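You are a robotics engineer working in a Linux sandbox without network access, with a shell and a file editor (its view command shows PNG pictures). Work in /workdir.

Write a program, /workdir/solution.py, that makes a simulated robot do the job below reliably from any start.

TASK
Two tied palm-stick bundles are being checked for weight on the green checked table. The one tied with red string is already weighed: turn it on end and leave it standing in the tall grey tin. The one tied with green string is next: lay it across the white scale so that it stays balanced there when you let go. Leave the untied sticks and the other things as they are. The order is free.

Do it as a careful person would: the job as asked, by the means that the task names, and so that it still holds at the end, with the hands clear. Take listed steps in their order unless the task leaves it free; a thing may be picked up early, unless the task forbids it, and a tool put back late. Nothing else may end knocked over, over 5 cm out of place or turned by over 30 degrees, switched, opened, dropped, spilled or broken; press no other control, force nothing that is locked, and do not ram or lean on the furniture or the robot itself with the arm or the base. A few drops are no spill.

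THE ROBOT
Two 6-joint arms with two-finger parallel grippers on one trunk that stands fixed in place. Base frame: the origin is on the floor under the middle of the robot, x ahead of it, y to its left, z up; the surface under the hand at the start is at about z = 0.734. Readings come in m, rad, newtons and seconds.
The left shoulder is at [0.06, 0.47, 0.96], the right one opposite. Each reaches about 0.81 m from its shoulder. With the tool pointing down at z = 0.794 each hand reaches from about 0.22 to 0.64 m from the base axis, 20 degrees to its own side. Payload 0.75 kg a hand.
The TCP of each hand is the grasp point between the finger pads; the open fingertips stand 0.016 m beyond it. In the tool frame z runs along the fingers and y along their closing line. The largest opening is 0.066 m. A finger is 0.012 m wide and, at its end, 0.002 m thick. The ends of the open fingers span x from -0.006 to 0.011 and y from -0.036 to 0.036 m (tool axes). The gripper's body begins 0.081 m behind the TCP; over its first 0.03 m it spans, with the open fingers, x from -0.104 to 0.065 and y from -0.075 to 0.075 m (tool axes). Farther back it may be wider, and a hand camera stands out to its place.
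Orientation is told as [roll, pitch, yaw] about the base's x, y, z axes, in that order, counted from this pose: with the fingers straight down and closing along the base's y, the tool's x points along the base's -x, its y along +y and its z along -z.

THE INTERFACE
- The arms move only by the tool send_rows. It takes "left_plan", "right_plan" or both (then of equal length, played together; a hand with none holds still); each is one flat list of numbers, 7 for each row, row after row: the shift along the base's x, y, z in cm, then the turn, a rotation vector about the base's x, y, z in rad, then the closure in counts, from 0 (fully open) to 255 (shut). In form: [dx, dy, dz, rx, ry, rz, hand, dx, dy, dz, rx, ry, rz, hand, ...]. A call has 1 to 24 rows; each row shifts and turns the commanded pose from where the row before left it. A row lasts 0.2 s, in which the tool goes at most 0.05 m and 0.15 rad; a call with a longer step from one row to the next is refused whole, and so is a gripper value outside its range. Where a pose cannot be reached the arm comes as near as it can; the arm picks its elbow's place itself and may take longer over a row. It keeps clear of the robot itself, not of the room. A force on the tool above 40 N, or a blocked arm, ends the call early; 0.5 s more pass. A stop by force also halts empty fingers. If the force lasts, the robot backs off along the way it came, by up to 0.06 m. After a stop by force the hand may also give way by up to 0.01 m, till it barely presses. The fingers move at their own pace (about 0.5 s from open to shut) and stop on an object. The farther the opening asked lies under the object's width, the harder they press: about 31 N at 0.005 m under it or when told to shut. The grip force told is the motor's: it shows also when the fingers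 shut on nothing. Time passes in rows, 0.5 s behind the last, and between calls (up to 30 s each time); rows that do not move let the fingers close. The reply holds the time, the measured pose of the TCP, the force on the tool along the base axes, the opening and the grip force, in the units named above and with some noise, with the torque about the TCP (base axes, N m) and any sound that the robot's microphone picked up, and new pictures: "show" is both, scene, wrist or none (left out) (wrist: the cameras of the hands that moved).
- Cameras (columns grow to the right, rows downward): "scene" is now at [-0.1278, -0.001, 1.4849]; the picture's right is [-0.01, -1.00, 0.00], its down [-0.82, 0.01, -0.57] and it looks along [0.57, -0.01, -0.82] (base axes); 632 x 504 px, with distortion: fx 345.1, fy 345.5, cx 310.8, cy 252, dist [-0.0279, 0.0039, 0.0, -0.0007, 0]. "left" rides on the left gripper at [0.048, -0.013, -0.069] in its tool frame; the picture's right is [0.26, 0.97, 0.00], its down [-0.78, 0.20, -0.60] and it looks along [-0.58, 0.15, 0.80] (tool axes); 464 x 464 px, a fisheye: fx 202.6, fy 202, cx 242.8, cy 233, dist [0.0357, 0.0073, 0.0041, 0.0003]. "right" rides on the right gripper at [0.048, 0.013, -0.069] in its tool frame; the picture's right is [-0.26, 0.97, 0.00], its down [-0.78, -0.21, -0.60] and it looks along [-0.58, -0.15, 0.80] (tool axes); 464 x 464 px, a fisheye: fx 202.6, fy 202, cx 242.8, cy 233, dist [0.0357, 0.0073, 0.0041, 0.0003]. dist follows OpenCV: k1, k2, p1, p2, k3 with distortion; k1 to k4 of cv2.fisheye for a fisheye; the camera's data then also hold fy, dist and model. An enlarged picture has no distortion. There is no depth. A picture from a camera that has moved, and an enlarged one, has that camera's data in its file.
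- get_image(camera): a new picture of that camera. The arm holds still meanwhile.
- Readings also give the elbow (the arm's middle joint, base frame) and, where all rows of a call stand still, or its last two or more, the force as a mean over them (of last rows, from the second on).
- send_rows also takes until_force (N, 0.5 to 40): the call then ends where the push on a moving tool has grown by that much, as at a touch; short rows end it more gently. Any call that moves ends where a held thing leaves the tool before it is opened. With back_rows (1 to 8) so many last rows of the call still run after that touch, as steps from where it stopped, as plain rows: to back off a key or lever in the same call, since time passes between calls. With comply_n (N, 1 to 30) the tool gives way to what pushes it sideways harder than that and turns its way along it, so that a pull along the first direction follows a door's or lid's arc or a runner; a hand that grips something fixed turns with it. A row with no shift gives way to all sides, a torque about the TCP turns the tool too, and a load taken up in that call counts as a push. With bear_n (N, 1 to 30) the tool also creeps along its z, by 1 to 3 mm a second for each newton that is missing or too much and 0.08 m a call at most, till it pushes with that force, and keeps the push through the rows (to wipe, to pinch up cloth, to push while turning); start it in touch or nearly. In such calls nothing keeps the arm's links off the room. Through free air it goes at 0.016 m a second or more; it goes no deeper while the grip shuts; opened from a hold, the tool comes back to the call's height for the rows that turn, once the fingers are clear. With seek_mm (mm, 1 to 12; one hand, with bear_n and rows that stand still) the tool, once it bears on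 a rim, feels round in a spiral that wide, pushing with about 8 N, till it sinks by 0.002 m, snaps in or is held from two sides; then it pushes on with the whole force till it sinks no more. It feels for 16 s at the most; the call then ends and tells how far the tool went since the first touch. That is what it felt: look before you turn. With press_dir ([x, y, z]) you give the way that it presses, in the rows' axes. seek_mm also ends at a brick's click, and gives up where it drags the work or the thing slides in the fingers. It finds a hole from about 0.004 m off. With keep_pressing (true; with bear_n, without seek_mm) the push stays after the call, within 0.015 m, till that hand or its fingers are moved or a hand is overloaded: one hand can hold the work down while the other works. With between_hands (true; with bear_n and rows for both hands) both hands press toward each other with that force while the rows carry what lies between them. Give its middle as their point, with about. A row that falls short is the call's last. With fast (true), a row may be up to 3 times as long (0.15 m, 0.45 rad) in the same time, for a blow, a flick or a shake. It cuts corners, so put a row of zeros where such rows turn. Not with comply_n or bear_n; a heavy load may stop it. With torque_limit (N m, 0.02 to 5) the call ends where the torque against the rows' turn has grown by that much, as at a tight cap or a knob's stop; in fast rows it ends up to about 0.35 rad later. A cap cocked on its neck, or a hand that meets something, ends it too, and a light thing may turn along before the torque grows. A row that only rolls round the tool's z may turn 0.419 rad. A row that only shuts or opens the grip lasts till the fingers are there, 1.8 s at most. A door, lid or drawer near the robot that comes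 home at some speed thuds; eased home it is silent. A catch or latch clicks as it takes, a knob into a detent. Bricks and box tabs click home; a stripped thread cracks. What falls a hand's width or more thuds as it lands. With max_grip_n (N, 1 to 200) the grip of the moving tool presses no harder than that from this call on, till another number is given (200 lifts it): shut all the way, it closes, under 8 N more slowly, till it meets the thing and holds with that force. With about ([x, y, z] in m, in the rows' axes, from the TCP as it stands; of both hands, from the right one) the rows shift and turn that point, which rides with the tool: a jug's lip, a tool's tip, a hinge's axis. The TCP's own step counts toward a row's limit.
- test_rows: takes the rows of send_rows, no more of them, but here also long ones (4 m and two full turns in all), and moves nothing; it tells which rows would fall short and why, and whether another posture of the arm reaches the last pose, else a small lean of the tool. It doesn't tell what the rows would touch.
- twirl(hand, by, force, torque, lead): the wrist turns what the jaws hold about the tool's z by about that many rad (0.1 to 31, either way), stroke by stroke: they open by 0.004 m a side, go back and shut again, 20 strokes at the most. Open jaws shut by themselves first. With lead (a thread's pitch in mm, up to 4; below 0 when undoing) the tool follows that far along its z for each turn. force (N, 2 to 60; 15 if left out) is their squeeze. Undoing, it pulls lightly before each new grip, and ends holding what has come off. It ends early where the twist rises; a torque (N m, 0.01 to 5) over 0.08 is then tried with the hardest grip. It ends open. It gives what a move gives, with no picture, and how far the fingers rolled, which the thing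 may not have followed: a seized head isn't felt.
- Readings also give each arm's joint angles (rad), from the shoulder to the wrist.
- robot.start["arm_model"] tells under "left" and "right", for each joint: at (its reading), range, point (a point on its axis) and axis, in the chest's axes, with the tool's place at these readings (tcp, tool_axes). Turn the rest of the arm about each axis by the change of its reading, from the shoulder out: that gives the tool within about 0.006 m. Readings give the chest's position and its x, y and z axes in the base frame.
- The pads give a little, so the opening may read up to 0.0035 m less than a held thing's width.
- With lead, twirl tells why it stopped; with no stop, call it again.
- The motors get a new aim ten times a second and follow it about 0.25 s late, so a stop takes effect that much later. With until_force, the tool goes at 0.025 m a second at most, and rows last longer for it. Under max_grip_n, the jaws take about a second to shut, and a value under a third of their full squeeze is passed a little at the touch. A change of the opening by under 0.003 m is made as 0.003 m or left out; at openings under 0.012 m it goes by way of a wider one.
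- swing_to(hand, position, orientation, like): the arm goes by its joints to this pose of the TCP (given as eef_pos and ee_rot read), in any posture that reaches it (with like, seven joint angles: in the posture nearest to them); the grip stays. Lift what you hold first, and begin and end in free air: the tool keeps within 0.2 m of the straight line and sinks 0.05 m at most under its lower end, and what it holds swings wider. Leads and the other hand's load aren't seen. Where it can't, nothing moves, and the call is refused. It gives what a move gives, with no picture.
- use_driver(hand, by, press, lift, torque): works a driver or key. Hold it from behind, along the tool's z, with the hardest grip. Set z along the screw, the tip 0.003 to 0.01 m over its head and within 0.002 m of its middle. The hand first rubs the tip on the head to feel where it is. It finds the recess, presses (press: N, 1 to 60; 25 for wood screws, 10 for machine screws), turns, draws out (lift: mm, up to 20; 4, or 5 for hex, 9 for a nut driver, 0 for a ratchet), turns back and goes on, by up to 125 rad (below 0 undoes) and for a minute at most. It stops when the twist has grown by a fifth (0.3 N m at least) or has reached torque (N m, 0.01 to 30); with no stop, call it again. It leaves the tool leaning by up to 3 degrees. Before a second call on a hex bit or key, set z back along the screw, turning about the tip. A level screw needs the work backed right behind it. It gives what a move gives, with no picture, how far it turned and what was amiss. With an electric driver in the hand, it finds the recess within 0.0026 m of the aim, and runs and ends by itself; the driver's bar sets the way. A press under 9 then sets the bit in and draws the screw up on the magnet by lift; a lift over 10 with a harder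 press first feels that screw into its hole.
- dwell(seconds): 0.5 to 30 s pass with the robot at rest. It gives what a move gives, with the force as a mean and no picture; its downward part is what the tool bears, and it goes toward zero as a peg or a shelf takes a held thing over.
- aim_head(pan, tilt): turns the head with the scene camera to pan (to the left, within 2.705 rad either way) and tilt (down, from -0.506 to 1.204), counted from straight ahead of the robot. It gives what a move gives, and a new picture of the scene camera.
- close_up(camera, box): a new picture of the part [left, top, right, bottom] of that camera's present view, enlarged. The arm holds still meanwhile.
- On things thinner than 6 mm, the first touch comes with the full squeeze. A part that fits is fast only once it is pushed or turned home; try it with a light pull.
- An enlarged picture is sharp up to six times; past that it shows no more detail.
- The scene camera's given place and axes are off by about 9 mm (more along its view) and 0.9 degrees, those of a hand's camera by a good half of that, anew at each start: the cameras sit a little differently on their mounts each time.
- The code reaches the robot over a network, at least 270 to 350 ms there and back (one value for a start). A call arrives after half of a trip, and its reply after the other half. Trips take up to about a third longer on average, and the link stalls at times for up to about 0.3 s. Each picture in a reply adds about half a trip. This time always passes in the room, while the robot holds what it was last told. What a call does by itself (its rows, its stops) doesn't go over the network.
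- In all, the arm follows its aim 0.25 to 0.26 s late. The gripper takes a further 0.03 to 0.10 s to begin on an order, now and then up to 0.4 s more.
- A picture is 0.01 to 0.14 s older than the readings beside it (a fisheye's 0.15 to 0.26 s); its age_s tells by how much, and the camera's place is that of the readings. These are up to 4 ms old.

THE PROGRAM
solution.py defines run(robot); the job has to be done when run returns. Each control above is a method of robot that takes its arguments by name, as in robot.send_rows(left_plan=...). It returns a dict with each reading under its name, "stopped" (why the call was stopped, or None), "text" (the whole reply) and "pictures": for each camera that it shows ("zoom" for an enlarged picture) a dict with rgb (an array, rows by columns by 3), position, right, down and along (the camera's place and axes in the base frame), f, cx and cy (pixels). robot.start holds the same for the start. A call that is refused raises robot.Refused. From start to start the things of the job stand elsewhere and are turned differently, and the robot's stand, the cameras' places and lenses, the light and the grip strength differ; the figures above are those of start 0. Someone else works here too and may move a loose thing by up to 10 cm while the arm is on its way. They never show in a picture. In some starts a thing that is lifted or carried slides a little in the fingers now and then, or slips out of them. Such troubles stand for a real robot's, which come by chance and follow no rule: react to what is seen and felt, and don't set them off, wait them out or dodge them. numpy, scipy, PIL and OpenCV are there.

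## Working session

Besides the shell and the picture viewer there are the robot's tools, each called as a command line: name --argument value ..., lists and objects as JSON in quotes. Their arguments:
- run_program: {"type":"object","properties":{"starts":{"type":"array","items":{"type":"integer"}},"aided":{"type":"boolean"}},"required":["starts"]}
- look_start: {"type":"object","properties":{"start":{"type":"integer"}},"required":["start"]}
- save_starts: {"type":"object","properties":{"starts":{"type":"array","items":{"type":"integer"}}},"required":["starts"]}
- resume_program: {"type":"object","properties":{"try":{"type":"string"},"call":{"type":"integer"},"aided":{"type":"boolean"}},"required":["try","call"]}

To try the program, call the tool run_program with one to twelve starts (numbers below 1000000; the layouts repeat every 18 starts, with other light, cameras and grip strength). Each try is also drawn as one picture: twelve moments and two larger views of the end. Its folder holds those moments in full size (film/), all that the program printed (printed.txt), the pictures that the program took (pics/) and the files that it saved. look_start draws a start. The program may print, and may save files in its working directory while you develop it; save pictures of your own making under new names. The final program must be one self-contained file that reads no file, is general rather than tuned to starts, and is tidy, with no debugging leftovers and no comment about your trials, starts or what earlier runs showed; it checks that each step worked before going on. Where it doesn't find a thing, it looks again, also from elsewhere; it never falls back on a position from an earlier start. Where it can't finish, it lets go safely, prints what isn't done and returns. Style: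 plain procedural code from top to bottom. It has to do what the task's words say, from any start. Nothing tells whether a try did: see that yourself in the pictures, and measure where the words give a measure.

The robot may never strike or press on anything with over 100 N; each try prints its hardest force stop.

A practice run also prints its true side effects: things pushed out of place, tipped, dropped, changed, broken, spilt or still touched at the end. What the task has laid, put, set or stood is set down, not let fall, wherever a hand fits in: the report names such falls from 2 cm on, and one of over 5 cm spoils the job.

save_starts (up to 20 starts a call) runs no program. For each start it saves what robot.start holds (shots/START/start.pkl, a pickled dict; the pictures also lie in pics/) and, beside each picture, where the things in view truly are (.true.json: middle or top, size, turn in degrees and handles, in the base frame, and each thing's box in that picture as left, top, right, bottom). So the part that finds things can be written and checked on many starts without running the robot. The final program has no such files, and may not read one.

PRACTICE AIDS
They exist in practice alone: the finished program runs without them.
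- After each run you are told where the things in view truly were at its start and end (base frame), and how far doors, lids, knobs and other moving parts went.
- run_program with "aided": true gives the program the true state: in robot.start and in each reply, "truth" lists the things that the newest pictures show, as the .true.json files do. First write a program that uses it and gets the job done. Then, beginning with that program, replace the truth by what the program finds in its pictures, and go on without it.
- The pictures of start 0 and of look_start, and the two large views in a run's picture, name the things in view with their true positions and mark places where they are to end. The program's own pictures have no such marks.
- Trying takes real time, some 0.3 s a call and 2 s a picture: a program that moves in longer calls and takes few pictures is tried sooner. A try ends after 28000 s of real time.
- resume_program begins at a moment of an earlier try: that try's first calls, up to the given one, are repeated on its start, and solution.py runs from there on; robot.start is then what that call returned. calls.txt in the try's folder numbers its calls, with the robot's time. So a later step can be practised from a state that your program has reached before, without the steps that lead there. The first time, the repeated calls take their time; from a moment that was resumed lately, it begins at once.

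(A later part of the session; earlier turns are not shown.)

View /tmp/a.png

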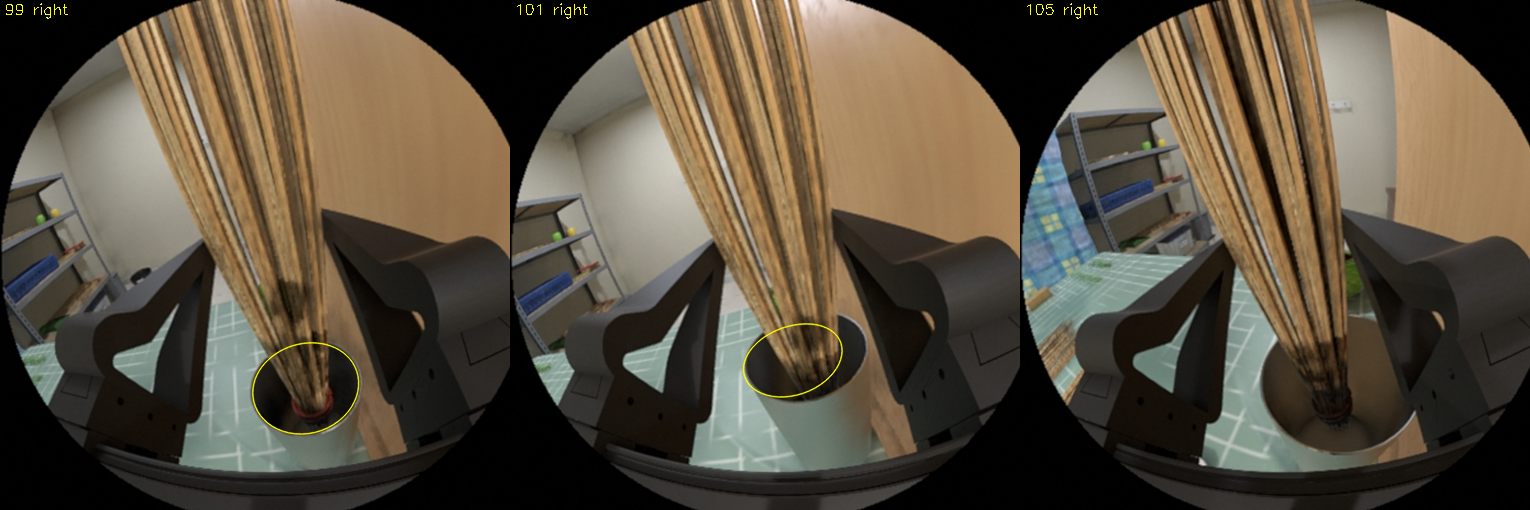

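```bash
cd /workdir/dev; cat build.sh; wc -l p?_*.py; cat p1_head.py p2_see.py
```

```text
cd /workdir/dev; cat p1_head.py p2_see.py p3_move.py p4_plan.py p5_do.py spy.py > ../solution.py; python3 -m py_compile ../solution.py && rm -rf ../__pycache__
  106 p1_head.py
  270 p2_see.py
  105 p3_move.py
   96 p4_plan.py
  316 p5_do.py
  893 total
"""Stand the red-tied bundle in the tin, then lay the green-tied bundle across the scale.

A bundle's pose is (butt, frame): the middle of its cut end, and a matrix whose columns point
along the sticks, across the fan and out of the fan's flat side.
"""
import cv2
import numpy as np
from scipy.ndimage import map_coordinates
from scipy.optimize import least_squares, minimize
from scipy.spatial.transform import Rotation

X, Y, Z = np.eye(3)
DEG = np.pi / 180

# The things, in metres. Places on a bundle are counted from its butt.
TABLE_Z = 0.74
PAN_Z = TABLE_Z + 0.018
SCALE_HALF = np.array([0.11, 0.085])
PAN_MIDDLE = np.array([0.018, 0, 0])
TARE_BUTTON = np.array([-0.086, -0.055, 0])
TIN_RADIUS = 0.048
TIN_DEPTH = 0.187
RIM_Z = TABLE_Z + 0.19
LENGTH = 0.48
TAPER = {"red": 0.071, "green": 0.054}
AXIS_HEIGHT = 0.017
BALANCE_AT = 0.255
TIE_AT = 0.068
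TIE_RADIUS = 0.019

# The arms, and the hand in its tool frame.
SHOULDER = {"left": np.array([0.06, 0.47, 0.96]), "right": np.array([0.06, -0.47, 0.96])}
PARKED = {"left": np.array([0.25, 0.38, 1.1]), "right": np.array([0.24, -0.33, 1.1])}
PARKED_PITCH = 25 * DEG
TRUNK_FRONT = 0.19
EASY_REACH, FULL_REACH = 0.572, 0.61
WRIST_TO_TCP = 0.2
OPEN, SHUT = 0, 255
EMPTY_GRIP = 0.018
FINGERS_DOWN = np.diag([-1.0, 1.0, -1.0])
CAMERA_TO_BUTT = np.diag([1.0, -1.0, -1.0])
HAND_OUTLINE = np.array([[x, side * y, z] for side in (-1, 1) for z in (-0.08, -0.12, -0.155)
                         for x, y in ((-0.1, 0.025), (-0.025, 0.075), (0.025, 0.075), (0.065, 0.035))])
RAIL_EDGE = np.array([0.006, 0, -0.0745])
FINGERTIP_OUTLINE = np.array([[0.0109, 0.0469, -0.005], [0.008, 0.0338, 0.016],
                              [-0.0016, 0.034, 0.016], [-0.0099, 0.0367, -0.005]])

# Least and greatest grasp (place on the bundle, pitch, roll) for each job.
LAY_GRASPS = np.array([[0.237, -28 * DEG, -10 * DEG], [0.27, 28 * DEG, 10 * DEG]])
STAND_GRASPS = np.array([[0.23, -16 * DEG, -15 * DEG], [0.27, 16 * DEG, 15 * DEG]])
LAY_ROLL = 33 * DEG

# The tin is light: a bundle that falls across it tips it. So the bundle is let go leaning well
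# toward the robot, with its shaft almost on the rim.
ENTRY_LEAN, FINAL_LEAN = 6 * DEG, 13 * DEG
SHAFT_OFFSET = 0.024


# ---------------------------------------------------------------- geometry

def unit(v):
    return v / np.linalg.norm(v, axis=-1, keepdims=True)


def turn(vector):
    return Rotation.from_rotvec(vector).as_matrix()


def turn_between(a, b):
    return Rotation.from_matrix(b @ a.T).as_rotvec()


def heading(v):
    return np.arctan2(v[1], v[0])


def half_width(colour, s):
    return np.maximum(0.015, 0.0208 + TAPER[colour] * (s - 0.2))


def half_thickness(s):
    return np.interp(s, [0.1, 0.4], [0.016, 0.012])


def point_at(pose, s):
    return pose[0] + s * pose[1][:, 0]


def lying(point, s, yaw):
    """The pose of a level bundle that has its place s at this point."""
    frame = turn(yaw * Z)
    return point - s * frame[:, 0], frame


def compose(outer, inner):
    return outer[0] + outer[1] @ inner[0], outer[1] @ inner[1]


def inverse(pose):
    return -pose[0] @ pose[1], pose[1].T


def tool_pose(reply, hand):
    tilt = Rotation.from_euler("xyz", reply[hand + "_ee_rot"]).as_matrix()
    return np.array(reply[hand + "_eef_pos"]), tilt @ FINGERS_DOWN


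# ---------------------------------------------------------------- seeing

def project(view, points):
    """Pixels (column, row) of points in the base frame."""
    d = points - view["position"]
    x, y, z = d @ view["right"], d @ view["down"], d @ view["along"]
    k = view.get("dist", np.zeros(5))
    if view.get("model") == "fisheye":
        r = np.hypot(x, y) + 1e-9
        t = np.arctan2(r, z)
        gain = t * (1 + k[0] * t ** 2 + k[1] * t ** 4 + k[2] * t ** 6 + k[3] * t ** 8) / r
        u, v = x * gain, y * gain
    else:
        u, v = x / np.maximum(z, 1e-3), y / np.maximum(z, 1e-3)
        r2 = np.minimum(u * u + v * v, 3)
        gain = 1 + k[0] * r2 + k[1] * r2 ** 2 + k[4] * r2 ** 3
        u, v = (u * gain + 2 * k[2] * u * v + k[3] * (r2 + 2 * u * u),
                v * gain + 2 * k[3] * u * v + k[2] * (r2 + 2 * v * v))
    return np.stack([view["cx"] + view["f"] * u, view["cy"] + view.get("fy", view["f"]) * v], -1)


def sample(view, layer, points):
    """A layer's values where the points show; 0 outside the picture."""
    pixels = project(view, points)
    return map_coordinates(view[layer], [pixels[..., 1], pixels[..., 0]], order=1)


def plane_grid(middle, half, z, step):
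    offsets = np.arange(-half, half, step)
    x, y = np.meshgrid(middle[0] + offsets, middle[1] + offsets, indexing="ij")
    return np.stack([x, y, np.full_like(x, z)], -1)


def log_colours(picture):
    return np.log(cv2.GaussianBlur(picture["rgb"].astype(np.float32), (0, 0), 0.8) + 6)


def colour_cast(picture):
    """How far a camera's colours are off, judged by the green cloth."""
    pixels = project(picture, plane_grid([0.6, 0.1], 0.3, TABLE_Z, 0.005)).reshape(-1, 2).T[::-1]
    r, g, b = (map_coordinates(c, pixels, order=1) for c in np.moveaxis(log_colours(picture), -1, 0))
    cloth = g > np.percentile(g, 90) - 0.6
    cloth &= r - g <= np.median((r - g)[cloth])
    return np.array([np.median((r - g)[cloth]) + 0.12, 0, np.median((b - g)[cloth]) + 0.07])


def make_view(picture, cast):
    """The picture's camera data with one layer for each colour that matters."""
    r, g, b = np.moveaxis(log_colours(picture) - cast, -1, 0)
    top = np.maximum(r, g)
    lit = np.clip((top - np.percentile(top, 85) + 1.35) / 0.3, 0, 1)
    green = (g - r > 0.1) * (g - b > 0.35) * (g > 3.8) * 1.0
    return dict(picture, light=g, lit=lit, green=green, hidden=np.zeros(g.shape),
                wood=np.clip((r - b - 0.17) / 0.25, 0, 1) * np.clip((r - g + 0.05) / 0.1, 0, 1),
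                red=(r - g > 0.42) * (g - b < 0.75 * (r - g) - 0.1) * (r > 3.8) * 1.0,
                cloth=np.clip((g - r - 0.02) / 0.06, 0, 1) * (g - b < 0.25) * lit)


def camera_offset(view, position, axes):
    """Where a hand's camera truly sits, from its open fingertips: a shift in the tool frame."""
    share = np.linspace(0.15, 0.85, 6)[:, None]
    points, outward = [], []
    for side in (-1, 1):
        corners = position + (FINGERTIP_OUTLINE * [1, side, 1]) @ axes.T
        for a, b in zip(corners, corners[1:]):
            normal = unit(np.cross(b - a, a - view["position"]))
            points += list(a + share * (b - a))
            outward += [normal * np.sign(normal @ (a - corners.mean(0)))] * len(share)
    points, outward = np.array(points), np.array(outward)

    def contrast(shifts, gap):
        at = points - (shifts @ axes.T)[..., None, :]
        step = sample(view, "light", at + gap * outward) - sample(view, "light", at - gap * outward)
        return np.tanh(step / 0.9).mean(-1)

    span = np.arange(-0.021, 0.0211, 0.0015)
    shifts = np.stack(np.meshgrid(span, span, span), -1).reshape(-1, 3)
    best = shifts[np.argmax(contrast(shifts, 0.0012))]
    best = minimize(lambda shift: -contrast(shift, 0.0006), best, method="Nelder-Mead",
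                    options={"initial_simplex": best + 0.001 * np.eye(4, 3), "xatol": 1e-4}).x
    return best if contrast(best, 0.0012) > 0.5 else np.zeros(3)


def step_position(profiles, inner, outer):
    """For each profile: the index at which it drops most sharply, and by how much."""
    kernel = np.r_[np.full(inner, 1 / inner), np.full(outer, -1 / outer)]
    drops = np.lib.stride_tricks.sliding_window_view(profiles, inner + outer, axis=-1) @ kernel
    return drops.argmax(-1) + inner - 0.5, drops.max(-1)


def search_bundle(view, colour, z):
    """The rough pose of the bundle with a tie of this colour lying anywhere on the table."""
    grid = plane_grid([0.62, 0.1], 0.65, z + 0.7 * TIE_RADIUS, 0.003)
    ties = cv2.morphologyEx((sample(view, colour, grid) > 0.4).astype(np.uint8), cv2.MORPH_CLOSE, np.ones((3, 3)))
    ties = cv2.morphologyEx(ties, cv2.MORPH_OPEN, np.ones((5, 5)))
    count, labels, stats, _ = cv2.connectedComponentsWithStats(ties)
    s = np.arange(0.02, 0.38, 0.01)[:, None]
    inside = np.stack(np.broadcast_arrays(s - TIE_AT, half_width(colour, s) * [-0.6, 0, 0.6], 0), -1).reshape(-1, 3)
    beside = np.stack(np.broadcast_arrays(s - TIE_AT, (half_width(colour, s) + 0.014) * [-1, 1], 0), -1).reshape(-1, 3)
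    frames = turn(np.arange(0, 360, 1.5)[:, None] * DEG * Z)

    def woodiness(tie, pattern):
        points = tie + pattern @ frames.transpose(0, 2, 1)
        lit = sample(view, "lit", points)
        return (sample(view, "wood", points) * lit).sum(-1) / np.maximum(lit.sum(-1), 0.5 * len(pattern))

    best, pose = 0.55, None
    for label in range(1, count):
        if 30 < stats[label, cv2.CC_STAT_AREA] < 900:
            tie = grid[labels == label].mean(0) - 0.7 * TIE_RADIUS * Z
            scores = woodiness(tie, inside) - 0.55 * woodiness(tie, beside)
            if scores.max() > best:
                best, frame = scores.max(), frames[scores.argmax()]
                pose = tie - TIE_AT * frame[:, 0], frame
    return pose


def tie_pixel(view, colour, near):
    """The middle of the tie that shows next to a point, without its loose ends."""
    size = view["f"] * TIE_RADIUS / np.linalg.norm(near - view["position"])
    wide, narrow = (cv2.getStructuringElement(cv2.MORPH_ELLIPSE, (int(size * k) | 1,) * 2) for k in (0.3, 0.55))
    mask = cv2.morphologyEx(view[colour].astype(np.uint8), cv2.MORPH_CLOSE, wide)
    _, _, stats, middles = cv2.connectedComponentsWithStats(cv2.morphologyEx(mask, cv2.MORPH_OPEN, narrow))
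    away = np.linalg.norm(middles - project(view, near), axis=1)
    fits = [i for i in range(1, len(stats)) if 0.4 < stats[i, cv2.CC_STAT_AREA] / size ** 2 < 9
            and away[i] < 2.5 * size + 0.05 * view["f"]]
    return middles[min(fits, key=lambda i: away[i])] if fits else None


def tie_front(view, pose):
    """The spot of a bundle's tie that faces the camera."""
    middle = point_at(pose, TIE_AT)
    toward = view["position"] - middle
    return middle + 0.7 * TIE_RADIUS * unit(toward - (toward @ pose[1][:, 0]) * pose[1][:, 0])


def silhouette(view, colour, pose, s):
    """For places along a bundle: its middle, the way to its edge as seen, and how far that is."""
    butt, frame = pose
    middles = butt + s[:, None] * frame[:, 0]
    toward = view["position"] - butt
    toward -= (toward @ frame[:, 0]) * frame[:, 0]
    sideways = unit(np.cross(toward, frame[:, 0]))
    wide, deep = (np.hypot(half_width(colour, s) * (v @ frame[:, 1]), half_thickness(s) * (v @ frame[:, 2]))
                  for v in (sideways, unit(toward)))
    return middles, sideways, wide / np.sqrt(np.maximum(1 - deep ** 2 / (toward @ toward), 0.5))


def fit_bundle(view, colour, guess, anchor, with_tie):
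    """Fit a lying bundle's outline to a picture, or return None. Only the tie tells a shift along the sticks."""
    tie = tie_pixel(view, colour, point_at(guess, TIE_AT)) if with_tie else None
    if with_tie and tie is None:
        return None
    # How far the guess may be off at its place `anchor`: along, across, up, in slope, heading and width.
    slack = np.array([0.03 if with_tie else 0.002, 0.03, 0.003, 0.03, 0.08, 0.002])
    stations = np.tile(np.r_[0.012, 0.024, 0.036, np.arange(0.1, 0.33, 0.008)], 2)
    sides = np.repeat([-1, 1], len(stations) // 2)

    def posed(x):
        frame = guess[1] @ turn([0, x[3], x[4]])
        return guess[0] + guess[1] @ (x[:3] + anchor * X) - anchor * frame[:, 0], frame

    def misfit(x, edges, s, side):
        _, frame = pose = posed(x)
        middles, sideways, widths = silhouette(view, colour, pose, s)
        off = project(view, tie_front(view, pose)) - tie if with_tie else np.zeros(2)
        gaps = ((edges - view["position"]) * np.cross(
            frame[:, 0], unit(middles + (side * (widths + x[5]))[:, None] * sideways - view["position"]))).sum(-1)
        gaps /= np.linalg.norm(np.cross(frame[:, 0], unit(edges - view["position"])), axis=-1)
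        gaps /= 0.0006 + np.linalg.norm(edges - view["position"], axis=-1) / view["f"]
        return np.r_[x / slack, off / [3, 1.5], np.sign(gaps) * np.sqrt(np.log1p(gaps ** 2))]

    x = least_squares(misfit, np.zeros(6), x_scale=slack, args=(np.zeros((0, 3)), stations[:0], sides[:0])).x
    for reach in (0.02, 0.01, 0.005):
        middles, sideways, widths = silhouette(view, colour, posed(x), stations)
        offsets = widths[:, None] + x[5] + np.arange(-reach - 0.002, reach + 0.006, 0.0002)
        across = sides[:, None] * sideways
        index, drop = step_position(sample(view, "wood", middles[:, None] + offsets[..., None] * across[:, None]), 10, 30)
        edges = middles + (offsets[:, 0] + 0.0002 * index)[:, None] * across
        good = (drop > 0.45) & (sample(view, "lit", edges + 0.004 * across) > 0.5)
        if min(good[sides < 0].sum(), good[sides > 0].sum()) < 7:
            view["dev"] = dict(edges=edges[good], tie=tie, x=x)  # dev
            return None
        fit = least_squares(misfit, x, x_scale=slack, args=(edges[good], stations[good], sides[good]))
        x = fit.x
    view["dev"] = dict(edges=edges[good], s=stations[good], side=sides[good], res=fit.fun, tie=tie, x=x)  # dev
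    return posed(x) if np.median(np.abs(fit.fun[8:])) < 0.9 else None


def refit_by_tie(view, pose, grip):
    """The red bundle's pose after it may have slid or turned about the place where it is gripped, or None."""
    toward = unit((view["position"] - pose[0]) @ pose[1] * [0, 1, 1])
    arc = turn(np.linspace(-1.3, 1.3, 9)[:, None] * X) @ toward
    on_tie = np.vstack([(TIE_AT + ds - grip) * X + TIE_RADIUS * arc for ds in (-0.008, 0, 0.008)])
    beside = np.vstack([(TIE_AT + ds - grip) * X + 0.016 * arc for ds in (-0.04, 0.035)])
    moves = np.stack(np.meshgrid(np.linspace(-0.03, 0.03, 9), np.linspace(-0.25, 0.25, 51),
                                 np.linspace(-0.08, 0.08, 17)), -1).reshape(-1, 3)
    frames = (pose[1] @ turn(moves * [0, 1, 1])).transpose(0, 2, 1)
    on, off = (sample(view, "red", point_at(pose, grip) + (points - (moves * X)[:, None]) @ frames).mean(-1)
               for points in (on_tie, beside))
    scores = on - off - 0.03 * (moves[:, 0] / 0.015) ** 2
    view["dev_tie"] = scores.max()  # dev
    if scores.max() < 0.35:
        return None
    move = np.average(moves, axis=0, weights=np.exp(scores / 0.04))
    view["dev_move"] = move  # dev
    frame = pose[1] @ turn(move * [0, 1, 1])
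    return point_at(pose, grip) - (grip + move[0]) * frame[:, 0], frame


def find_scale(view, near, reach):
    """The scale's middle and frame (x away from its display), or None."""
    step = 0.004
    grid = plane_grid(near, reach + 0.17, PAN_Z, step)
    seen = sample(view, "lit", grid) * (1 - sample(view, "wood", grid))
    light = sample(view, "light", grid)
    white = 2 * np.clip(light - np.median(light[seen > 0.5]), -0.15, 0.25)
    white = (seen * (white + 0.5 - sample(view, "cloth", grid))).astype(np.float32)
    patch = plane_grid([0, 0], 0.162, 0, step) + [step / 2, step / 2, 0]

    def outside(points):
        corner = np.abs(points[..., :2]) - SCALE_HALF + 0.02
        return np.linalg.norm(np.maximum(corner, 0), axis=-1) + np.minimum(corner.max(-1), 0) - 0.02

    best, found = 0.6, None
    for yaw in np.arange(-90, 90, 3) * DEG:
        distance = outside(patch @ turn(yaw * Z))
        inner, outer = (distance < 0) & (distance > -0.035), (distance > 0) & (distance < 0.025)
        scores = cv2.filter2D(white, -1, inner / inner.sum() - outer / outer.sum(), borderType=cv2.BORDER_CONSTANT)
        scores[np.linalg.norm(grid[..., :2] - near[:2], axis=-1) > reach] = 0
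        if scores.max() > best:
            best, found = scores.max(), (grid.reshape(-1, 3)[scores.argmax()], turn(yaw * Z))
    view["dev_scale"] = best  # dev
    return found


def find_tin(view, near, reach, least_seen):
    """The middle of the tin's mouth, a dark disc at the height of its rim, or None.

    least_seen is the share of the rim that must show past whatever the layer "hidden" marks.
    """
    rim = TIN_RADIUS * turn(np.arange(0, 360, 5)[:, None] * DEG * Z)[:, :, 0]

    def contrast(middles, gap):
        outer, inner = (middles[..., None, :] + k * rim for k in (1 + gap, 1 - gap))
        seen = (1 - sample(view, "hidden", outer)) * (1 - sample(view, "hidden", inner))
        steps = np.tanh((sample(view, "light", outer) - sample(view, "light", inner)) / 0.4)
        return (seen * steps).mean(-1) / np.maximum(seen.mean(-1), least_seen)

    grid = plane_grid(near, reach, near[2], 0.005).reshape(-1, 3)
    best = grid[np.argmax(contrast(grid, 0.16))]
    for gap in (0.1, 0.05):
        best = minimize(lambda middle: ((middle[2] - near[2]) / 0.07) ** 2 - contrast(middle, gap), best,
                        method="Nelder-Mead", options={"initial_simplex": best + 0.004 * np.eye(4, 3), "xatol": 2e-4}).x
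    view["dev_tin"] = contrast(best, 0.08)  # dev
    return best if contrast(best, 0.08) > 0.58 else None


def hide_bundle_and_hand(view, pose, position, axes):
    """Mark in the view what the held red bundle and the gripper's dark rail cover."""
    middles, sideways, widths = silhouette(view, "red", pose, np.linspace(0, 0.3, 16))
    edge = (widths + 0.004)[:, None] * sideways
    to_rail = RAIL_EDGE - (view["position"] - position) @ axes
    dips = np.r_[max(-to_rail[2] / to_rail[0], -0.1) + np.arange(0.11, -0.13, -0.005), -0.8]
    rays = view["position"] + (np.linspace(-1.2, 1.2, 25)[:, None, None] * Y + dips[:, None] * Z - X) @ axes.T
    top = int(step_position(np.exp(sample(view, "light", rays)).mean(0), 4, 8)[0]) - 2
    view["dev_rail"], view["dev_prior"] = dips[top], dips[22]  # dev
    for outline in (np.vstack([middles + edge, (middles - edge)[::-1]]), np.vstack([rays[:, top], rays[::-1, -1]])):
        cv2.fillPoly(view["hidden"], [project(view, outline).round().astype(np.int32)], 1)
```

```bash
cd /workdir/dev; cat p3_move.py p4_plan.py
```

```text
# ---------------------------------------------------------------- moving and looking

def send(bot, hand, shift, rotation, pace=0.04):
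    """One straight move in rows of at most `pace` metres. False if it was stopped."""
    count = int(max(np.linalg.norm(shift) / pace, np.linalg.norm(rotation) / (3.5 * pace))) + 1
    row = [float(v) for v in (*(100 * shift / count), *(rotation / count), bot["closure"][hand])]
    for done in range(0, count, 24):
        bot["reply"] = bot["robot"].send_rows(**{hand + "_plan": row * min(24, count - done)})
        if bot["reply"]["stopped"]:
            return False
    return True


def go(bot, hand, position, axes=None, tolerance=0.015, tries=3, pace=0.04):
    """Move to a pose. The soft joints fall short, so what is left of the way is sent again.

    Their friction alone can stop a move by force; only one that goes down is then given up.
    """
    for _ in range(tries):
        here, now = tool_pose(bot["reply"], hand)
        free = send(bot, hand, position - here, np.zeros(3) if axes is None else turn_between(now, axes), pace)
        trace_move(bot, hand, position, axes)  # dev
        if np.linalg.norm(tool_pose(bot["reply"], hand)[0] - position) < tolerance:
            return True
        if not free and unit(position - here)[2] < -0.5:
            break
    return False


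def wrist(position, axes):
    return position - WRIST_TO_TCP * axes[:, 2]


def wrist_reach(hand, position, axes):
    return np.linalg.norm(wrist(position, axes) - SHOULDER[hand])


def wrist_yaw(hand, position, axes):
    """The hand's heading, counted the way round that its last joint can turn; and that joint's turn."""
    outward = heading(wrist(position, axes) - SHOULDER[hand])
    twist = (heading(axes[:, 1]) - outward + np.pi / 2) % (2 * np.pi) - np.pi
    return outward + twist, twist


def travel(bot, hand, position, axes):
    """A long move through free air, with the wrist turning the way round that it can."""
    here, now = tool_pose(bot["reply"], hand)
    yaw = wrist_yaw(hand, position, axes)[0] - wrist_yaw(hand, here, now)[0]
    if abs(yaw) > 2:
        go(bot, hand, (here + position) / 2, turn(yaw / 2 * Z) @ now, tries=1)
    return go(bot, hand, position, axes, tolerance=0.02)


def set_grip(bot, hand, closure):
    """Open or shut a hand; returns its opening."""
    bot["closure"][hand] = closure
    send(bot, hand, np.zeros(3), np.zeros(3))
    return bot["reply"][hand + "_grip_width"]


def cross_over(bot, hand, position, axes):
    """Take an empty hand to a pose by a way that runs sideways only close to the trunk, clear of the tin."""
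    here, now = tool_pose(bot["reply"], hand)
    outer = max(here, position, key=lambda point: point[0])
    if abs(here[1] - position[1]) > 0.1:
        travel(bot, hand, np.array([PARKED[hand][0], outer[1], PARKED[hand][2]]), now if outer is here else axes)
    return travel(bot, hand, position, axes)


def park(bot, hand):
    """Take an empty hand up and out of the head camera's view."""
    if np.linalg.norm(tool_pose(bot["reply"], hand)[0] - PARKED[hand]) > 0.04:
        cross_over(bot, hand, PARKED[hand], turn(-PARKED_PITCH * Y) @ CAMERA_TO_BUTT)


def hand_view(bot, hand):
    picture = bot["robot"].get_image(camera=hand)["pictures"][hand]
    position = picture["position"] + tool_pose(bot["reply"], hand)[1] @ bot["camera"][hand]
    return make_view(dict(picture, position=position), bot["cast"][hand])


def head_view(bot, pan):
    """An enlarged picture of the table from the head camera."""
    picture = bot["robot"].aim_head(pan=pan, tilt=0.85)["pictures"]["scene"]
    corners = np.array([[0.25, 0.45, TABLE_Z], [0.25, -0.4, TABLE_Z], [0.95, 0, RIM_Z], [0.35, -0.4, RIM_Z]])
    pixels = np.clip(project(picture, corners @ turn(pan * Z).T), 0, np.array(picture["rgb"].shape[1::-1]) - 1)
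    box = [int(v) for v in (*pixels.min(0), *pixels.max(0))]
    picture = bot["robot"].close_up(camera="scene", box=box)["pictures"]["zoom"]
    return make_view(dict(picture, position=picture["position"] + bot["shift"]), colour_cast(picture))


def set_up(robot):
    """The robot with its last readings and what is known of its cameras.

    "shift" brings what the head sees in line with what the hands find; each grasp adjusts it.
    """
    bot = {"robot": robot, "reply": robot.start, "closure": {}, "cast": {}, "camera": {}, "shift": np.zeros(3)}
    for hand in SHOULDER:
        picture = robot.start["pictures"][hand]
        bot["closure"][hand] = OPEN
        bot["cast"][hand] = colour_cast(picture)
        bot["camera"][hand] = camera_offset(make_view(picture, bot["cast"][hand]), *tool_pose(robot.start, hand))
    return bot


# ---------------------------------------------------------------- planning

def hand_pose(pose, grasp):
    """The hand's pose for a grasp (place on the bundle, pitch, roll), its lower fingertip on the ground."""
    s, pitch, roll = grasp
    height = 0.017 * np.cos(roll) + 0.035 * abs(np.sin(roll)) - AXIS_HEIGHT
    return compose(pose, (np.array([s, -height * np.tan(roll), height]),
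                          turn(roll * X) @ turn(-pitch * Y) @ CAMERA_TO_BUTT))


def room_to_tin(points, things):
    if things["tin"] is None:
        return 1.0
    offsets = points - things["tin"]
    return np.hypot(np.linalg.norm(offsets[:, :2], axis=1) - TIN_RADIUS, np.maximum(offsets[:, 2], 0)).min()


def tare_button(things):
    return things["scale"][0] + things["scale"][1] @ TARE_BUTTON


def strain(hand, pose, grasp, things):
    """By how many metres a grasp overstretches the arm, overturns the wrist and crowds tin and button."""
    position, axes = hand_pose(pose, grasp)
    reach, twist = wrist_reach(hand, position, axes), abs(wrist_yaw(hand, position, axes)[1])
    to_tin = room_to_tin(position + HAND_OUTLINE @ axes.T, things)
    fingers = position + np.array([[0, -0.035, 0.016], [0, -0.02, 0.016], [0, 0.02, 0.016], [0, 0.035, 0.016]]) @ axes.T
    to_button = np.linalg.norm((fingers - tare_button(things))[:, :2], axis=1).min()
    return np.maximum([reach - EASY_REACH, 0.01 * (twist - 2.9), 0.025 - to_tin, 0.035 - to_button], 0)


def in_reach(hand, pose, grasp):
    return wrist_reach(hand, *hand_pose(pose, grasp)) < FULL_REACH


def stand_misfit(grasp, pose, things):
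    wishes = (grasp - [BALANCE_AT, 0, 0]) / [0.01, 7 * DEG, 5 * DEG]
    return np.r_[wishes, strain("right", pose, grasp, things) / 0.002]


def plan_standing(pose, things):
    """The right hand's grasp for standing a bundle in the tin, and how awkward it is."""
    fit = least_squares(stand_misfit, STAND_GRASPS.mean(0) + 0.01, args=(pose, things),
                        bounds=STAND_GRASPS, x_scale=np.ptp(STAND_GRASPS, axis=0))
    return fit.x, fit.cost


def on_scale(scale, spot):
    """The pose of a bundle that lies on the scale; spot is (x, y, yaw) of its balance point from the pan's middle."""
    return compose(scale, lying(PAN_MIDDLE + [spot[0], spot[1], AXIS_HEIGHT], BALANCE_AT, spot[2]))


def plan_laying(pose, things, to_stand):
    """How to lay a bundle on the scale: to stay, or to be taken from there to the tin.

    Returns the hand, its grasp for taking, the spot, and its grasp for laying, which may be
    rolled farther to reach the spot.
    """
    def misfit(x, hand):
        taking, spot, laying = x[:3], x[3:6], x[[0, 1, 6]]
        laid = on_scale(things["scale"], spot)
        to_button = abs((tare_button(things) - laid[0]) @ laid[1][:, 1])
        to_tin = room_to_tin(point_at(laid, np.linspace(0.2, LENGTH, 15)[:, None]), things)
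        crowding = np.maximum([0.04 - to_button, 0.075 - to_tin, TRUNK_FRONT + 0.025 - laid[0][0]], 0)
        strains = np.r_[strain(hand, pose, taking, things), strain(hand, laid, laying, things), crowding]
        wishes = x[:7] - [BALANCE_AT, 0, 0, -0.04 if to_stand else 0, 0, 0, taking[2]]
        wishes /= [0.012, 15 * DEG, 5 * DEG, 0.01, 0.01, 5 * DEG, (3 if to_stand else 12) * DEG]
        return np.r_[wishes, strains / 0.002, stand_misfit(x[7:], laid, things) if to_stand else x[7:] - first[7:]]

    spots_and_rolls = np.array([[-0.06, -0.04, -20 * DEG, -LAY_ROLL], [0.04, 0.04, 20 * DEG, LAY_ROLL]])
    low, high = np.hstack([LAY_GRASPS, spots_and_rolls, STAND_GRASPS])
    first = (low + high) / 2 + 0.01
    fits = {hand: least_squares(misfit, first, bounds=(low, high), x_scale=high - low, args=(hand,)) for hand in SHOULDER}
    hand = min(fits, key=lambda hand: fits[hand].cost)
    things["dev_fit"] = fits  # dev
    x = fits[hand].x
    return hand, x[:3], x[3:6], x[[0, 1, 6]]


def upright(held, tin, depth, lean=ENTRY_LEAN, up=Z):
    """The right hand's pose that has the held bundle this deep in the tin, leaning toward the robot.

    The butt keeps to the tin's middle until the shaft comes close to the rim. The hand points as
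    far to the right as it can reach, which keeps the arm off what stands beside the table.
    """
    def posed(azimuth, depth, lean):
        axes = turn(azimuth * Z) @ turn(-90 * DEG * Y) @ CAMERA_TO_BUTT
        axes = turn(np.cross(axes @ held[1][:, 0], turn(-lean * Y) @ up)) @ axes
        return tin - min(depth * np.sin(lean), SHAFT_OFFSET) * X - axes @ point_at(held, depth), axes

    for azimuth in np.arange(-15, 16, 5) * DEG:
        if wrist_reach("right", *posed(azimuth, -0.06, ENTRY_LEAN)) < EASY_REACH - 0.02:
            break
    return posed(azimuth, depth, lean)
```

```bash
cd /workdir/dev; cat p5_do.py; cat t18.py
```

```text
# ---------------------------------------------------------------- finding the things

def over_scale(pose, scale, first, last, margin):
    """Whether some of a lying bundle between these two places is over the scale."""
    points = point_at(pose, np.linspace(first, last, 20)[:, None])
    return (np.abs((points - scale[0]) @ scale[1])[:, :2] < SCALE_HALF + margin).all(1).any()


def stands_in(view, tin):
    """Whether sticks show in the tin's dark mouth."""
    mouth = plane_grid(tin, TIN_RADIUS, tin[2], 0.003)
    mouth = mouth[np.linalg.norm(mouth - tin, axis=-1) < 0.9 * TIN_RADIUS]
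    view["dev_stands"] = np.mean(sample(view, "wood", mouth) * sample(view, "lit", mouth))  # dev
    return np.mean(sample(view, "wood", mouth) * sample(view, "lit", mouth)) > 0.1


def survey(bot):
    """Find scale, tin and bundles with the head camera; what is missing is sought from elsewhere."""
    things = {"scale": None, "tin": None, "red": None, "green": None, "standing": False}
    for camera, aim in (("head", 0.0), ("head", -0.25), ("head", 0.25), ("right", -0.15), ("left", 0.15)):
        for hand in SHOULDER:
            park(bot, hand)
        if camera == "head":
            view = head_view(bot, aim)
        else:
            travel(bot, camera, np.array([0.26, aim, 1.1]), turn(-55 * DEG * Y) @ CAMERA_TO_BUTT)
            view = hand_view(bot, camera)
        if things["scale"] is None:
            things["scale"] = find_scale(view, np.array([0.55, 0, PAN_Z]), 0.3)
        if things["tin"] is None:
            things["tin"] = find_tin(view, np.array([0.6, -0.2, RIM_Z]), 0.35, 0.55)
        for colour in ("red", "green"):
            pose = None if things[colour] else search_bundle(view, colour, TABLE_Z + AXIS_HEIGHT)
            if pose and things["scale"] and over_scale(pose, things["scale"], 0.19, 0.33, 0):
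                pose = search_bundle(view, colour, PAN_Z + AXIS_HEIGHT)
            things[colour] = things[colour] or pose
        if camera == "head" and things["tin"] is not None and not things["red"]:
            things["standing"] = things["standing"] or stands_in(view, things["tin"])
        note("survey", camera, *(k[0] + str(v if not isinstance(v, tuple) else (v[0].round(3), round(heading(v[1][:, 0]) / DEG))) for k, v in things.items()), np.array([view.get(k, 0) for k in ("dev_scale", "dev_tin", "dev_stands")]).round(2), tin=things["tin"], scale=things["scale"], pose=things["red"] or things["green"])  # dev
        if things["scale"] and things["tin"] is not None and things["green"] and (things["red"] or things["standing"]):
            break
    return things


def sight_lying(bot, hand, colour, pose, s, with_tie):
    """A lying bundle's pose as the hand's camera sees it, or None if it isn't where it was."""
    seen = fit_bundle(hand_view(bot, hand), colour, pose, s, with_tie)
    note("sight", seen and (point_at(seen, s).round(3), round(heading(seen[1][:, 0]) / DEG, 1)), pose=seen)  # dev
    return seen and lying(np.r_[point_at(seen, s)[:2], pose[0][2]], s, heading(seen[1][:, 0]))


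def sight_held(bot, held):
    """A picture from the right hand, and the red bundle's pose in that hand now.

    The pose is None once the bundle is lost, or has turned too far to go into the tin.
    """
    view, tool = hand_view(bot, "right"), tool_pose(bot["reply"], "right")
    pose = refit_by_tie(view, compose(tool, held), inverse(held)[0][0])
    held = pose and compose(inverse(tool), pose)
    note("held", round(view["dev_tie"], 2), pose and "s %.3f pitch %.1f yaw %.1f" % (inverse(held)[0][0], *(np.arcsin(held[1][:0:-1, 0]) / DEG)), pose=pose)  # dev
    true_things("red-tied stick bundle", "tall stick tin")  # dev
    return view, held if held and holds(bot, "right") and abs(held[1][2, 0]) < np.sin(23 * DEG) else None


def sight_tin(bot, view, held, tin, reach, least_seen):
    """The middle of the tin's mouth as it shows past the bundle in the right hand, or None."""
    tool = tool_pose(bot["reply"], "right")
    hide_bundle_and_hand(view, compose(tool, held), *tool)
    seen = find_tin(view, tin, reach, least_seen)
    note("tin", seen, round(view["dev_tin"], 2), tin=seen)  # dev
    return None if seen is None else np.r_[seen[:2], RIM_Z]


# ---------------------------------------------------------------- handling

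def holds(bot, hand):
    return bot["reply"][hand + "_grip_width"] > EMPTY_GRIP


def above(target, frame, height):
    """A place over a hand pose: back along the fingers, and toward the shoulder so that no joint turns back."""
    position, axes = target
    lean = (frame[:, 1] @ axes[:, 2]) / axes[2, 2]
    return position + height * (Z - 0.4 * X) + min(height, 0.045) * lean * frame[:, 1]


def touch_down(bot, hand, position, axes=None, down=-Z, gap=0.012):
    """Come down to a gap over a place, then feel for the ground; returns how high over the place it was met."""
    go(bot, hand, position - gap * down, axes, tolerance=0.006, tries=2, pace=0.01)
    rows = {hand + "_plan": [0, 0, 0, 0, 0, 0, bot["closure"][hand]] * 12}
    for _ in range(5):
        before = tool_pose(bot["reply"], hand)[0][2]
        bot["reply"] = bot["robot"].send_rows(**rows, bear_n=2, press_dir=down.tolist())
        trace_move(bot, hand, position, None)  # dev
        after = tool_pose(bot["reply"], hand)[0][2]
        if before - after < 0.006:
            break
    return after - position[2]


def let_go(bot, hand, frame):
    """Open the hand and lift it off a lying bundle."""
    set_grip(bot, hand, OPEN)
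    here = tool_pose(bot["reply"], hand)
    go(bot, hand, above(here, frame, 0.045), pace=0.015)
    go(bot, hand, above(here, frame, max(RIM_Z + 0.05 - here[0][2], 0.045)), tolerance=0.04)


def approach(bot, hand, colour, pose, grasp):
    """Come down over a lying bundle, looking on the way. Returns its pose, or None if the grasp needs a new plan."""
    s, shift, target = grasp[0], bot["shift"], hand_pose(pose, grasp)
    expected, drifts = point_at(pose, s), []
    farthest = max(wrist_reach(hand, *target), EASY_REACH) + 0.01
    high, middle, low = 0.21, 0.11, 0.045
    cross_over(bot, hand, above(target, pose[1], high), target[1])
    for height in (high, middle, low):
        if height < high:
            go(bot, hand, above(target, pose[1], height), target[1], tolerance=0.008)
        pose = sight_lying(bot, hand, colour, pose, s, with_tie=height > low)
        if not pose:
            return None
        drift, target = point_at(pose, s) - expected, hand_pose(pose, grasp)
        drifts.append(drift)
        if np.linalg.norm(drift) < 0.05:
            bot["shift"] = np.clip(shift + drift, -0.045, 0.045)
        note("drift", drift.round(3), round(wrist_reach(hand, *target), 3))  # dev
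        leeway = 0.025 if height == high else 0
        if np.linalg.norm(drift) > 0.025 + leeway or wrist_reach(hand, *target) > farthest + leeway:
            return None
    # A hand that is truly tilted sees the bundle drift as it sinks, and the rest of the way adds to that.
    return pose[0] + np.clip((drifts[-1] - drifts[0]) * low / (high - low), -0.007, 0.007), pose[1]


def pick(bot, hand, colour, pose, grasp):
    """Take a lying bundle by both its edges. Returns its pose in the hand, or None with the hand open and clear."""
    if not in_reach(hand, pose, grasp):
        return None
    frame, pose = pose[1], approach(bot, hand, colour, pose, grasp)
    if pose:
        position, across = hand_pose(pose, grasp)[0], pose[1][:, 1]
        for _ in range(5):
            here, axes = tool_pose(bot["reply"], hand)
            off = (above((position, axes), pose[1], here[2] - position[2]) - here) @ across
            if abs(off) < 0.003:
                break
            send(bot, hand, off * across, np.zeros(3))
        height = touch_down(bot, hand, position)
        if height < 0.014 and set_grip(bot, hand, SHUT) > 2 * half_width(colour, grasp[0]) - 0.003:
            tool = tool_pose(bot["reply"], hand)
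            held = compose(inverse(tool), (pose[0] + height * Z, pose[1]))
            note("gripped", bot["reply"][hand + "_grip_width"], inverse(held)[0])  # dev
            true_things("red-tied stick bundle" if colour == "red" else "tied stick bundle")  # dev
            under_trunk = TRUNK_FRONT + 0.02 - min(pose[0][0], point_at(pose, LENGTH)[0])
            if under_trunk > 0:
                go(bot, hand, tool[0] + (under_trunk + 0.015) * X, tolerance=0.008, pace=0.015)
            return held[0] - point_at(held, grasp[0])[1] * Y, held[1]
    let_go(bot, hand, frame)
    return None


def put_down(bot, hand, target, frame):
    """Bring the hand down to a pose in which its bundle lies on something, and let go."""
    if holds(bot, hand):
        go(bot, hand, above(target, frame, 0.035), target[1], tolerance=0.006, pace=0.02)
        touch_down(bot, hand, target[0])
    let_go(bot, hand, frame)


def draw_nearer(bot, colour, things, hand, grasp):
    """Take a bundle that lies out of reach by its thin part, and draw it closer along its sticks."""
    pose = things[colour]
    way = -0.12 * pose[1][:, 0]
    clear = room_to_tin(np.linspace(pose[0], pose[0] + way, 10), things) > 0.03
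    if clear and pick(bot, hand, colour, pose, np.r_[0.13, grasp[1:]]):
        position, axes = tool_pose(bot["reply"], hand)
        put_down(bot, hand, (position + way, axes), pose[1])


def lay_on_scale(bot, colour, things, hand, taking, spot, laying):
    """Take a lying bundle and lay it across the scale. False if it wasn't taken."""
    note("lay", colour, hand, taking, spot, laying[2])  # dev
    shift, pose = bot["shift"], things[colour]
    if not in_reach(hand, pose, taking):
        draw_nearer(bot, colour, things, hand, taking)
        return False
    if not pick(bot, hand, colour, pose, taking):
        return False
    scale = things["scale"][0] + bot["shift"] - shift, things["scale"][1]
    laid, taken = on_scale(scale, spot), tool_pose(bot["reply"], hand)
    height = 0.06 if laid[1][:, 0] @ pose[1][:, 0] > 0.8 else 0.23
    go(bot, hand, np.r_[taken[0][:2], laid[0][2] + 0.06], tries=2, pace=0.02)
    if height > 0.06:
        go(bot, hand, above(taken, pose[1], height))
    if pose[0][2] < PAN_Z + AXIS_HEIGHT / 2:
        laid = on_scale(find_scale(head_view(bot, 0.0), scale[0], 0.13) or scale, spot)
        note("laid", laid[0], on_scale(scale, spot)[0], pose=laid)  # dev
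    target = hand_pose(laid, laying)
    if holds(bot, hand):
        travel(bot, hand, above(target, laid[1], height), target[1])
    put_down(bot, hand, target, laid[1])
    return True


def hover_over_tin(bot, held, tin):
    """Turn the red bundle on end beside the tin, find the tin, and bring the butt close over its mouth.

    Returns the bundle's pose in the hand and the tin's place, or None.
    """
    for aside in ([-0.06, 0.075, 0], [-0.13, 0.06, 0], [-0.06, 0.075, 0], [-0.06, 0, 0]):
        travel(bot, "right", *upright(held, tin + aside, -0.07))
        view, held = sight_held(bot, held)
        if not held:
            break
        seen = sight_tin(bot, view, held, tin, 0.14, 0.55)
        if seen is None:
            continue
        tin = seen
        for depth in (-0.06, -0.03):
            go(bot, "right", *upright(held, tin - 0.015 * X, depth), tolerance=0.008, pace=0.025)
        view, held = sight_held(bot, held)
        if not held:
            break
        seen = sight_tin(bot, view, held, tin, 0.03, 0.2)
        if seen is not None:
            return held, seen
        go(bot, "right", *upright(held, tin, -0.07))
    return None


def lower_into_tin(bot, held, tin):
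    """Lower the red bundle into the tin, looking on the way. True once it stands on the bottom."""
    up, first = Z, None
    for depth, lean in ((0.04, ENTRY_LEAN), (0.115, ENTRY_LEAN), (0.15, FINAL_LEAN)):
        go(bot, "right", *upright(held, tin, depth, lean, up), tolerance=0.012, tries=2, pace=0.02)
        seen = sight_tin(bot, hand_view(bot, "right"), held, tin, 0.03, 0.3)
        true_things("red-tied stick bundle", "tall stick tin")  # dev
        if not holds(bot, "right") or (seen is None and first is None):
            return False
        if seen is not None:
            # The tin seems to drift as the wrist sinks, by as much as the hand is truly tilted.
            tin, height = seen, wrist(*tool_pose(bot["reply"], "right"))[2]
            first = first or (tin, height)
            up = unit(Z + np.clip((tin - first[0]) / max(first[1] - height, 0.07), -0.15, 0.15))
            note("up", (up[:2] / DEG).round(1))  # dev
    position, axes = upright(held, tin, depth, lean, up)
    down = turn(-lean * Y) @ -Z
    return touch_down(bot, "right", position + (TIN_DEPTH - depth) * down, axes, down, 0.025) < 0.04


def stand_in_tin(bot, things, grasp):
    """Take the red bundle, turn it on end and stand it in the tin; failing that, lay it back."""
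    note("stand", grasp)  # dev
    frame, held = things["red"][1], pick(bot, "right", "red", things["red"], grasp)
    if not held:
        return
    taken = tool_pose(bot["reply"], "right")
    lifted = above(taken, frame, 0.2)
    go(bot, "right", taken[0] + 0.12 * Z - 0.02 * X, tolerance=0.045, pace=0.02)
    _, held = sight_held(bot, held)
    if held:
        go(bot, "right", lifted, tolerance=0.04)
        over_tin = hover_over_tin(bot, held, things["tin"])
        if (over_tin and lower_into_tin(bot, *over_tin)) or not holds(bot, "right"):
            sight_tin(bot, hand_view(bot, "right"), held, things["tin"], 0.05, 0.55); note("up", "final"); true_things("red-tied stick bundle", "tall stick tin")  # dev
            set_grip(bot, "right", OPEN)
            here, axes = tool_pose(bot["reply"], "right")
            go(bot, "right", here - 0.11 * axes[:, 2] * [1, 1, 0], pace=0.015)
            return
        here, _ = tool_pose(bot["reply"], "right")
        go(bot, "right", np.r_[here[:2], RIM_Z + grasp[0] + 0.06], pace=0.02)
        travel(bot, "right", lifted, taken[1])
    put_down(bot, "right", taken, frame)


def lies_across(things, margin):
    """Whether the green bundle lies across the scale with its balance point this near the pan's middle."""
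    point, frame = compose(inverse(things["scale"]), (point_at(things["green"], BALANCE_AT), things["green"][1]))
    note("balance", point - PAN_MIDDLE)  # dev
    return all(np.abs(point - PAN_MIDDLE)[:2] < margin) and abs(frame[0, 0]) > 0.9


def run(robot):
    bot = set_up(robot)
    things = survey(bot)

    # Where the red bundle lies awkwardly for the right hand, it is first laid nearer on the scale.
    patience = 1.5
    for _ in range(10):
        if not things["red"] or not things["scale"] or things["tin"] is None:
            break
        grasp, awkward = plan_standing(things["red"], things)
        hand, taking, spot, laying = plan_laying(things["red"], things, to_stand=True)
        if awkward < plan_standing(on_scale(things["scale"], spot), things)[1] + patience:
            stand_in_tin(bot, things, grasp)
        elif lay_on_scale(bot, "red", things, hand, taking, spot, laying):
            patience += 4
        things = survey(bot)

    margin = 0.045
    for _ in range(9):
        if not things["green"] or not things["scale"] or lies_across(things, margin):
            break
        if things["red"] and over_scale(things["red"], things["scale"], 0, LENGTH, 0.02):
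            break
        if lay_on_scale(bot, "green", things, *plan_laying(things["green"], things, to_stand=False)):
            margin = min(margin + 0.003, 0.055)
        things = survey(bot)

    for hand in SHOULDER:
        park(bot, hand)
    if not things["standing"]:
        print("Not done: the red-tied bundle is not seen standing in the tin.")
    if not (things["green"] and things["scale"] and lies_across(things, 0.06)):
        print("Not done: the green-tied bundle is not seen balanced on the scale.")
from ev import *
rim = TIN_RADIUS * turn(np.arange(0, 360, 5)[:, None] * DEG * Z)[:, :, 0]
for d in runs(*sys.argv[1:]):
    L=pickle.load(open(d+'/log.pkl','rb')); N={}; n=0
    for name,kw,r in L:
        if name=='note': N.setdefault(n,[]).append(kw)
        elif name!='start': n+=1
    held=None; tin=None; out=[]; rails=[]
    for n,kind,v,T,bot in load(d):
        if kind!='right': continue
        tool=tool_pose(bot['reply'],'right')
        for kw in N.get(n,[]):
            if kw['tag']=='held' and kw['pose']: held=compose(inverse(tool),kw['pose'])
            if kw['tag']=='tin':
                tin=kw['tin'] if kw['tin'] is not None else tin
                if tin is None: continue
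                hide_bundle_and_hand(v,compose(tool,held),*tool)
                s=find_tin(v,tin,0.03,0.2)
                out.append('%.2f/%s'%(v['dev_tin'],'-' if s is None else round(1000*np.linalg.norm((s-tin)[:2])))); rails.append(v['dev_rail']); pr=v['dev_prior']
        if len(out)>=(8 if '7147' in d else 5): break
    if out: print(d[-11:],'prior %.2f rail %.2f %.2f'%(pr,min(rails),max(rails)),*out)
```

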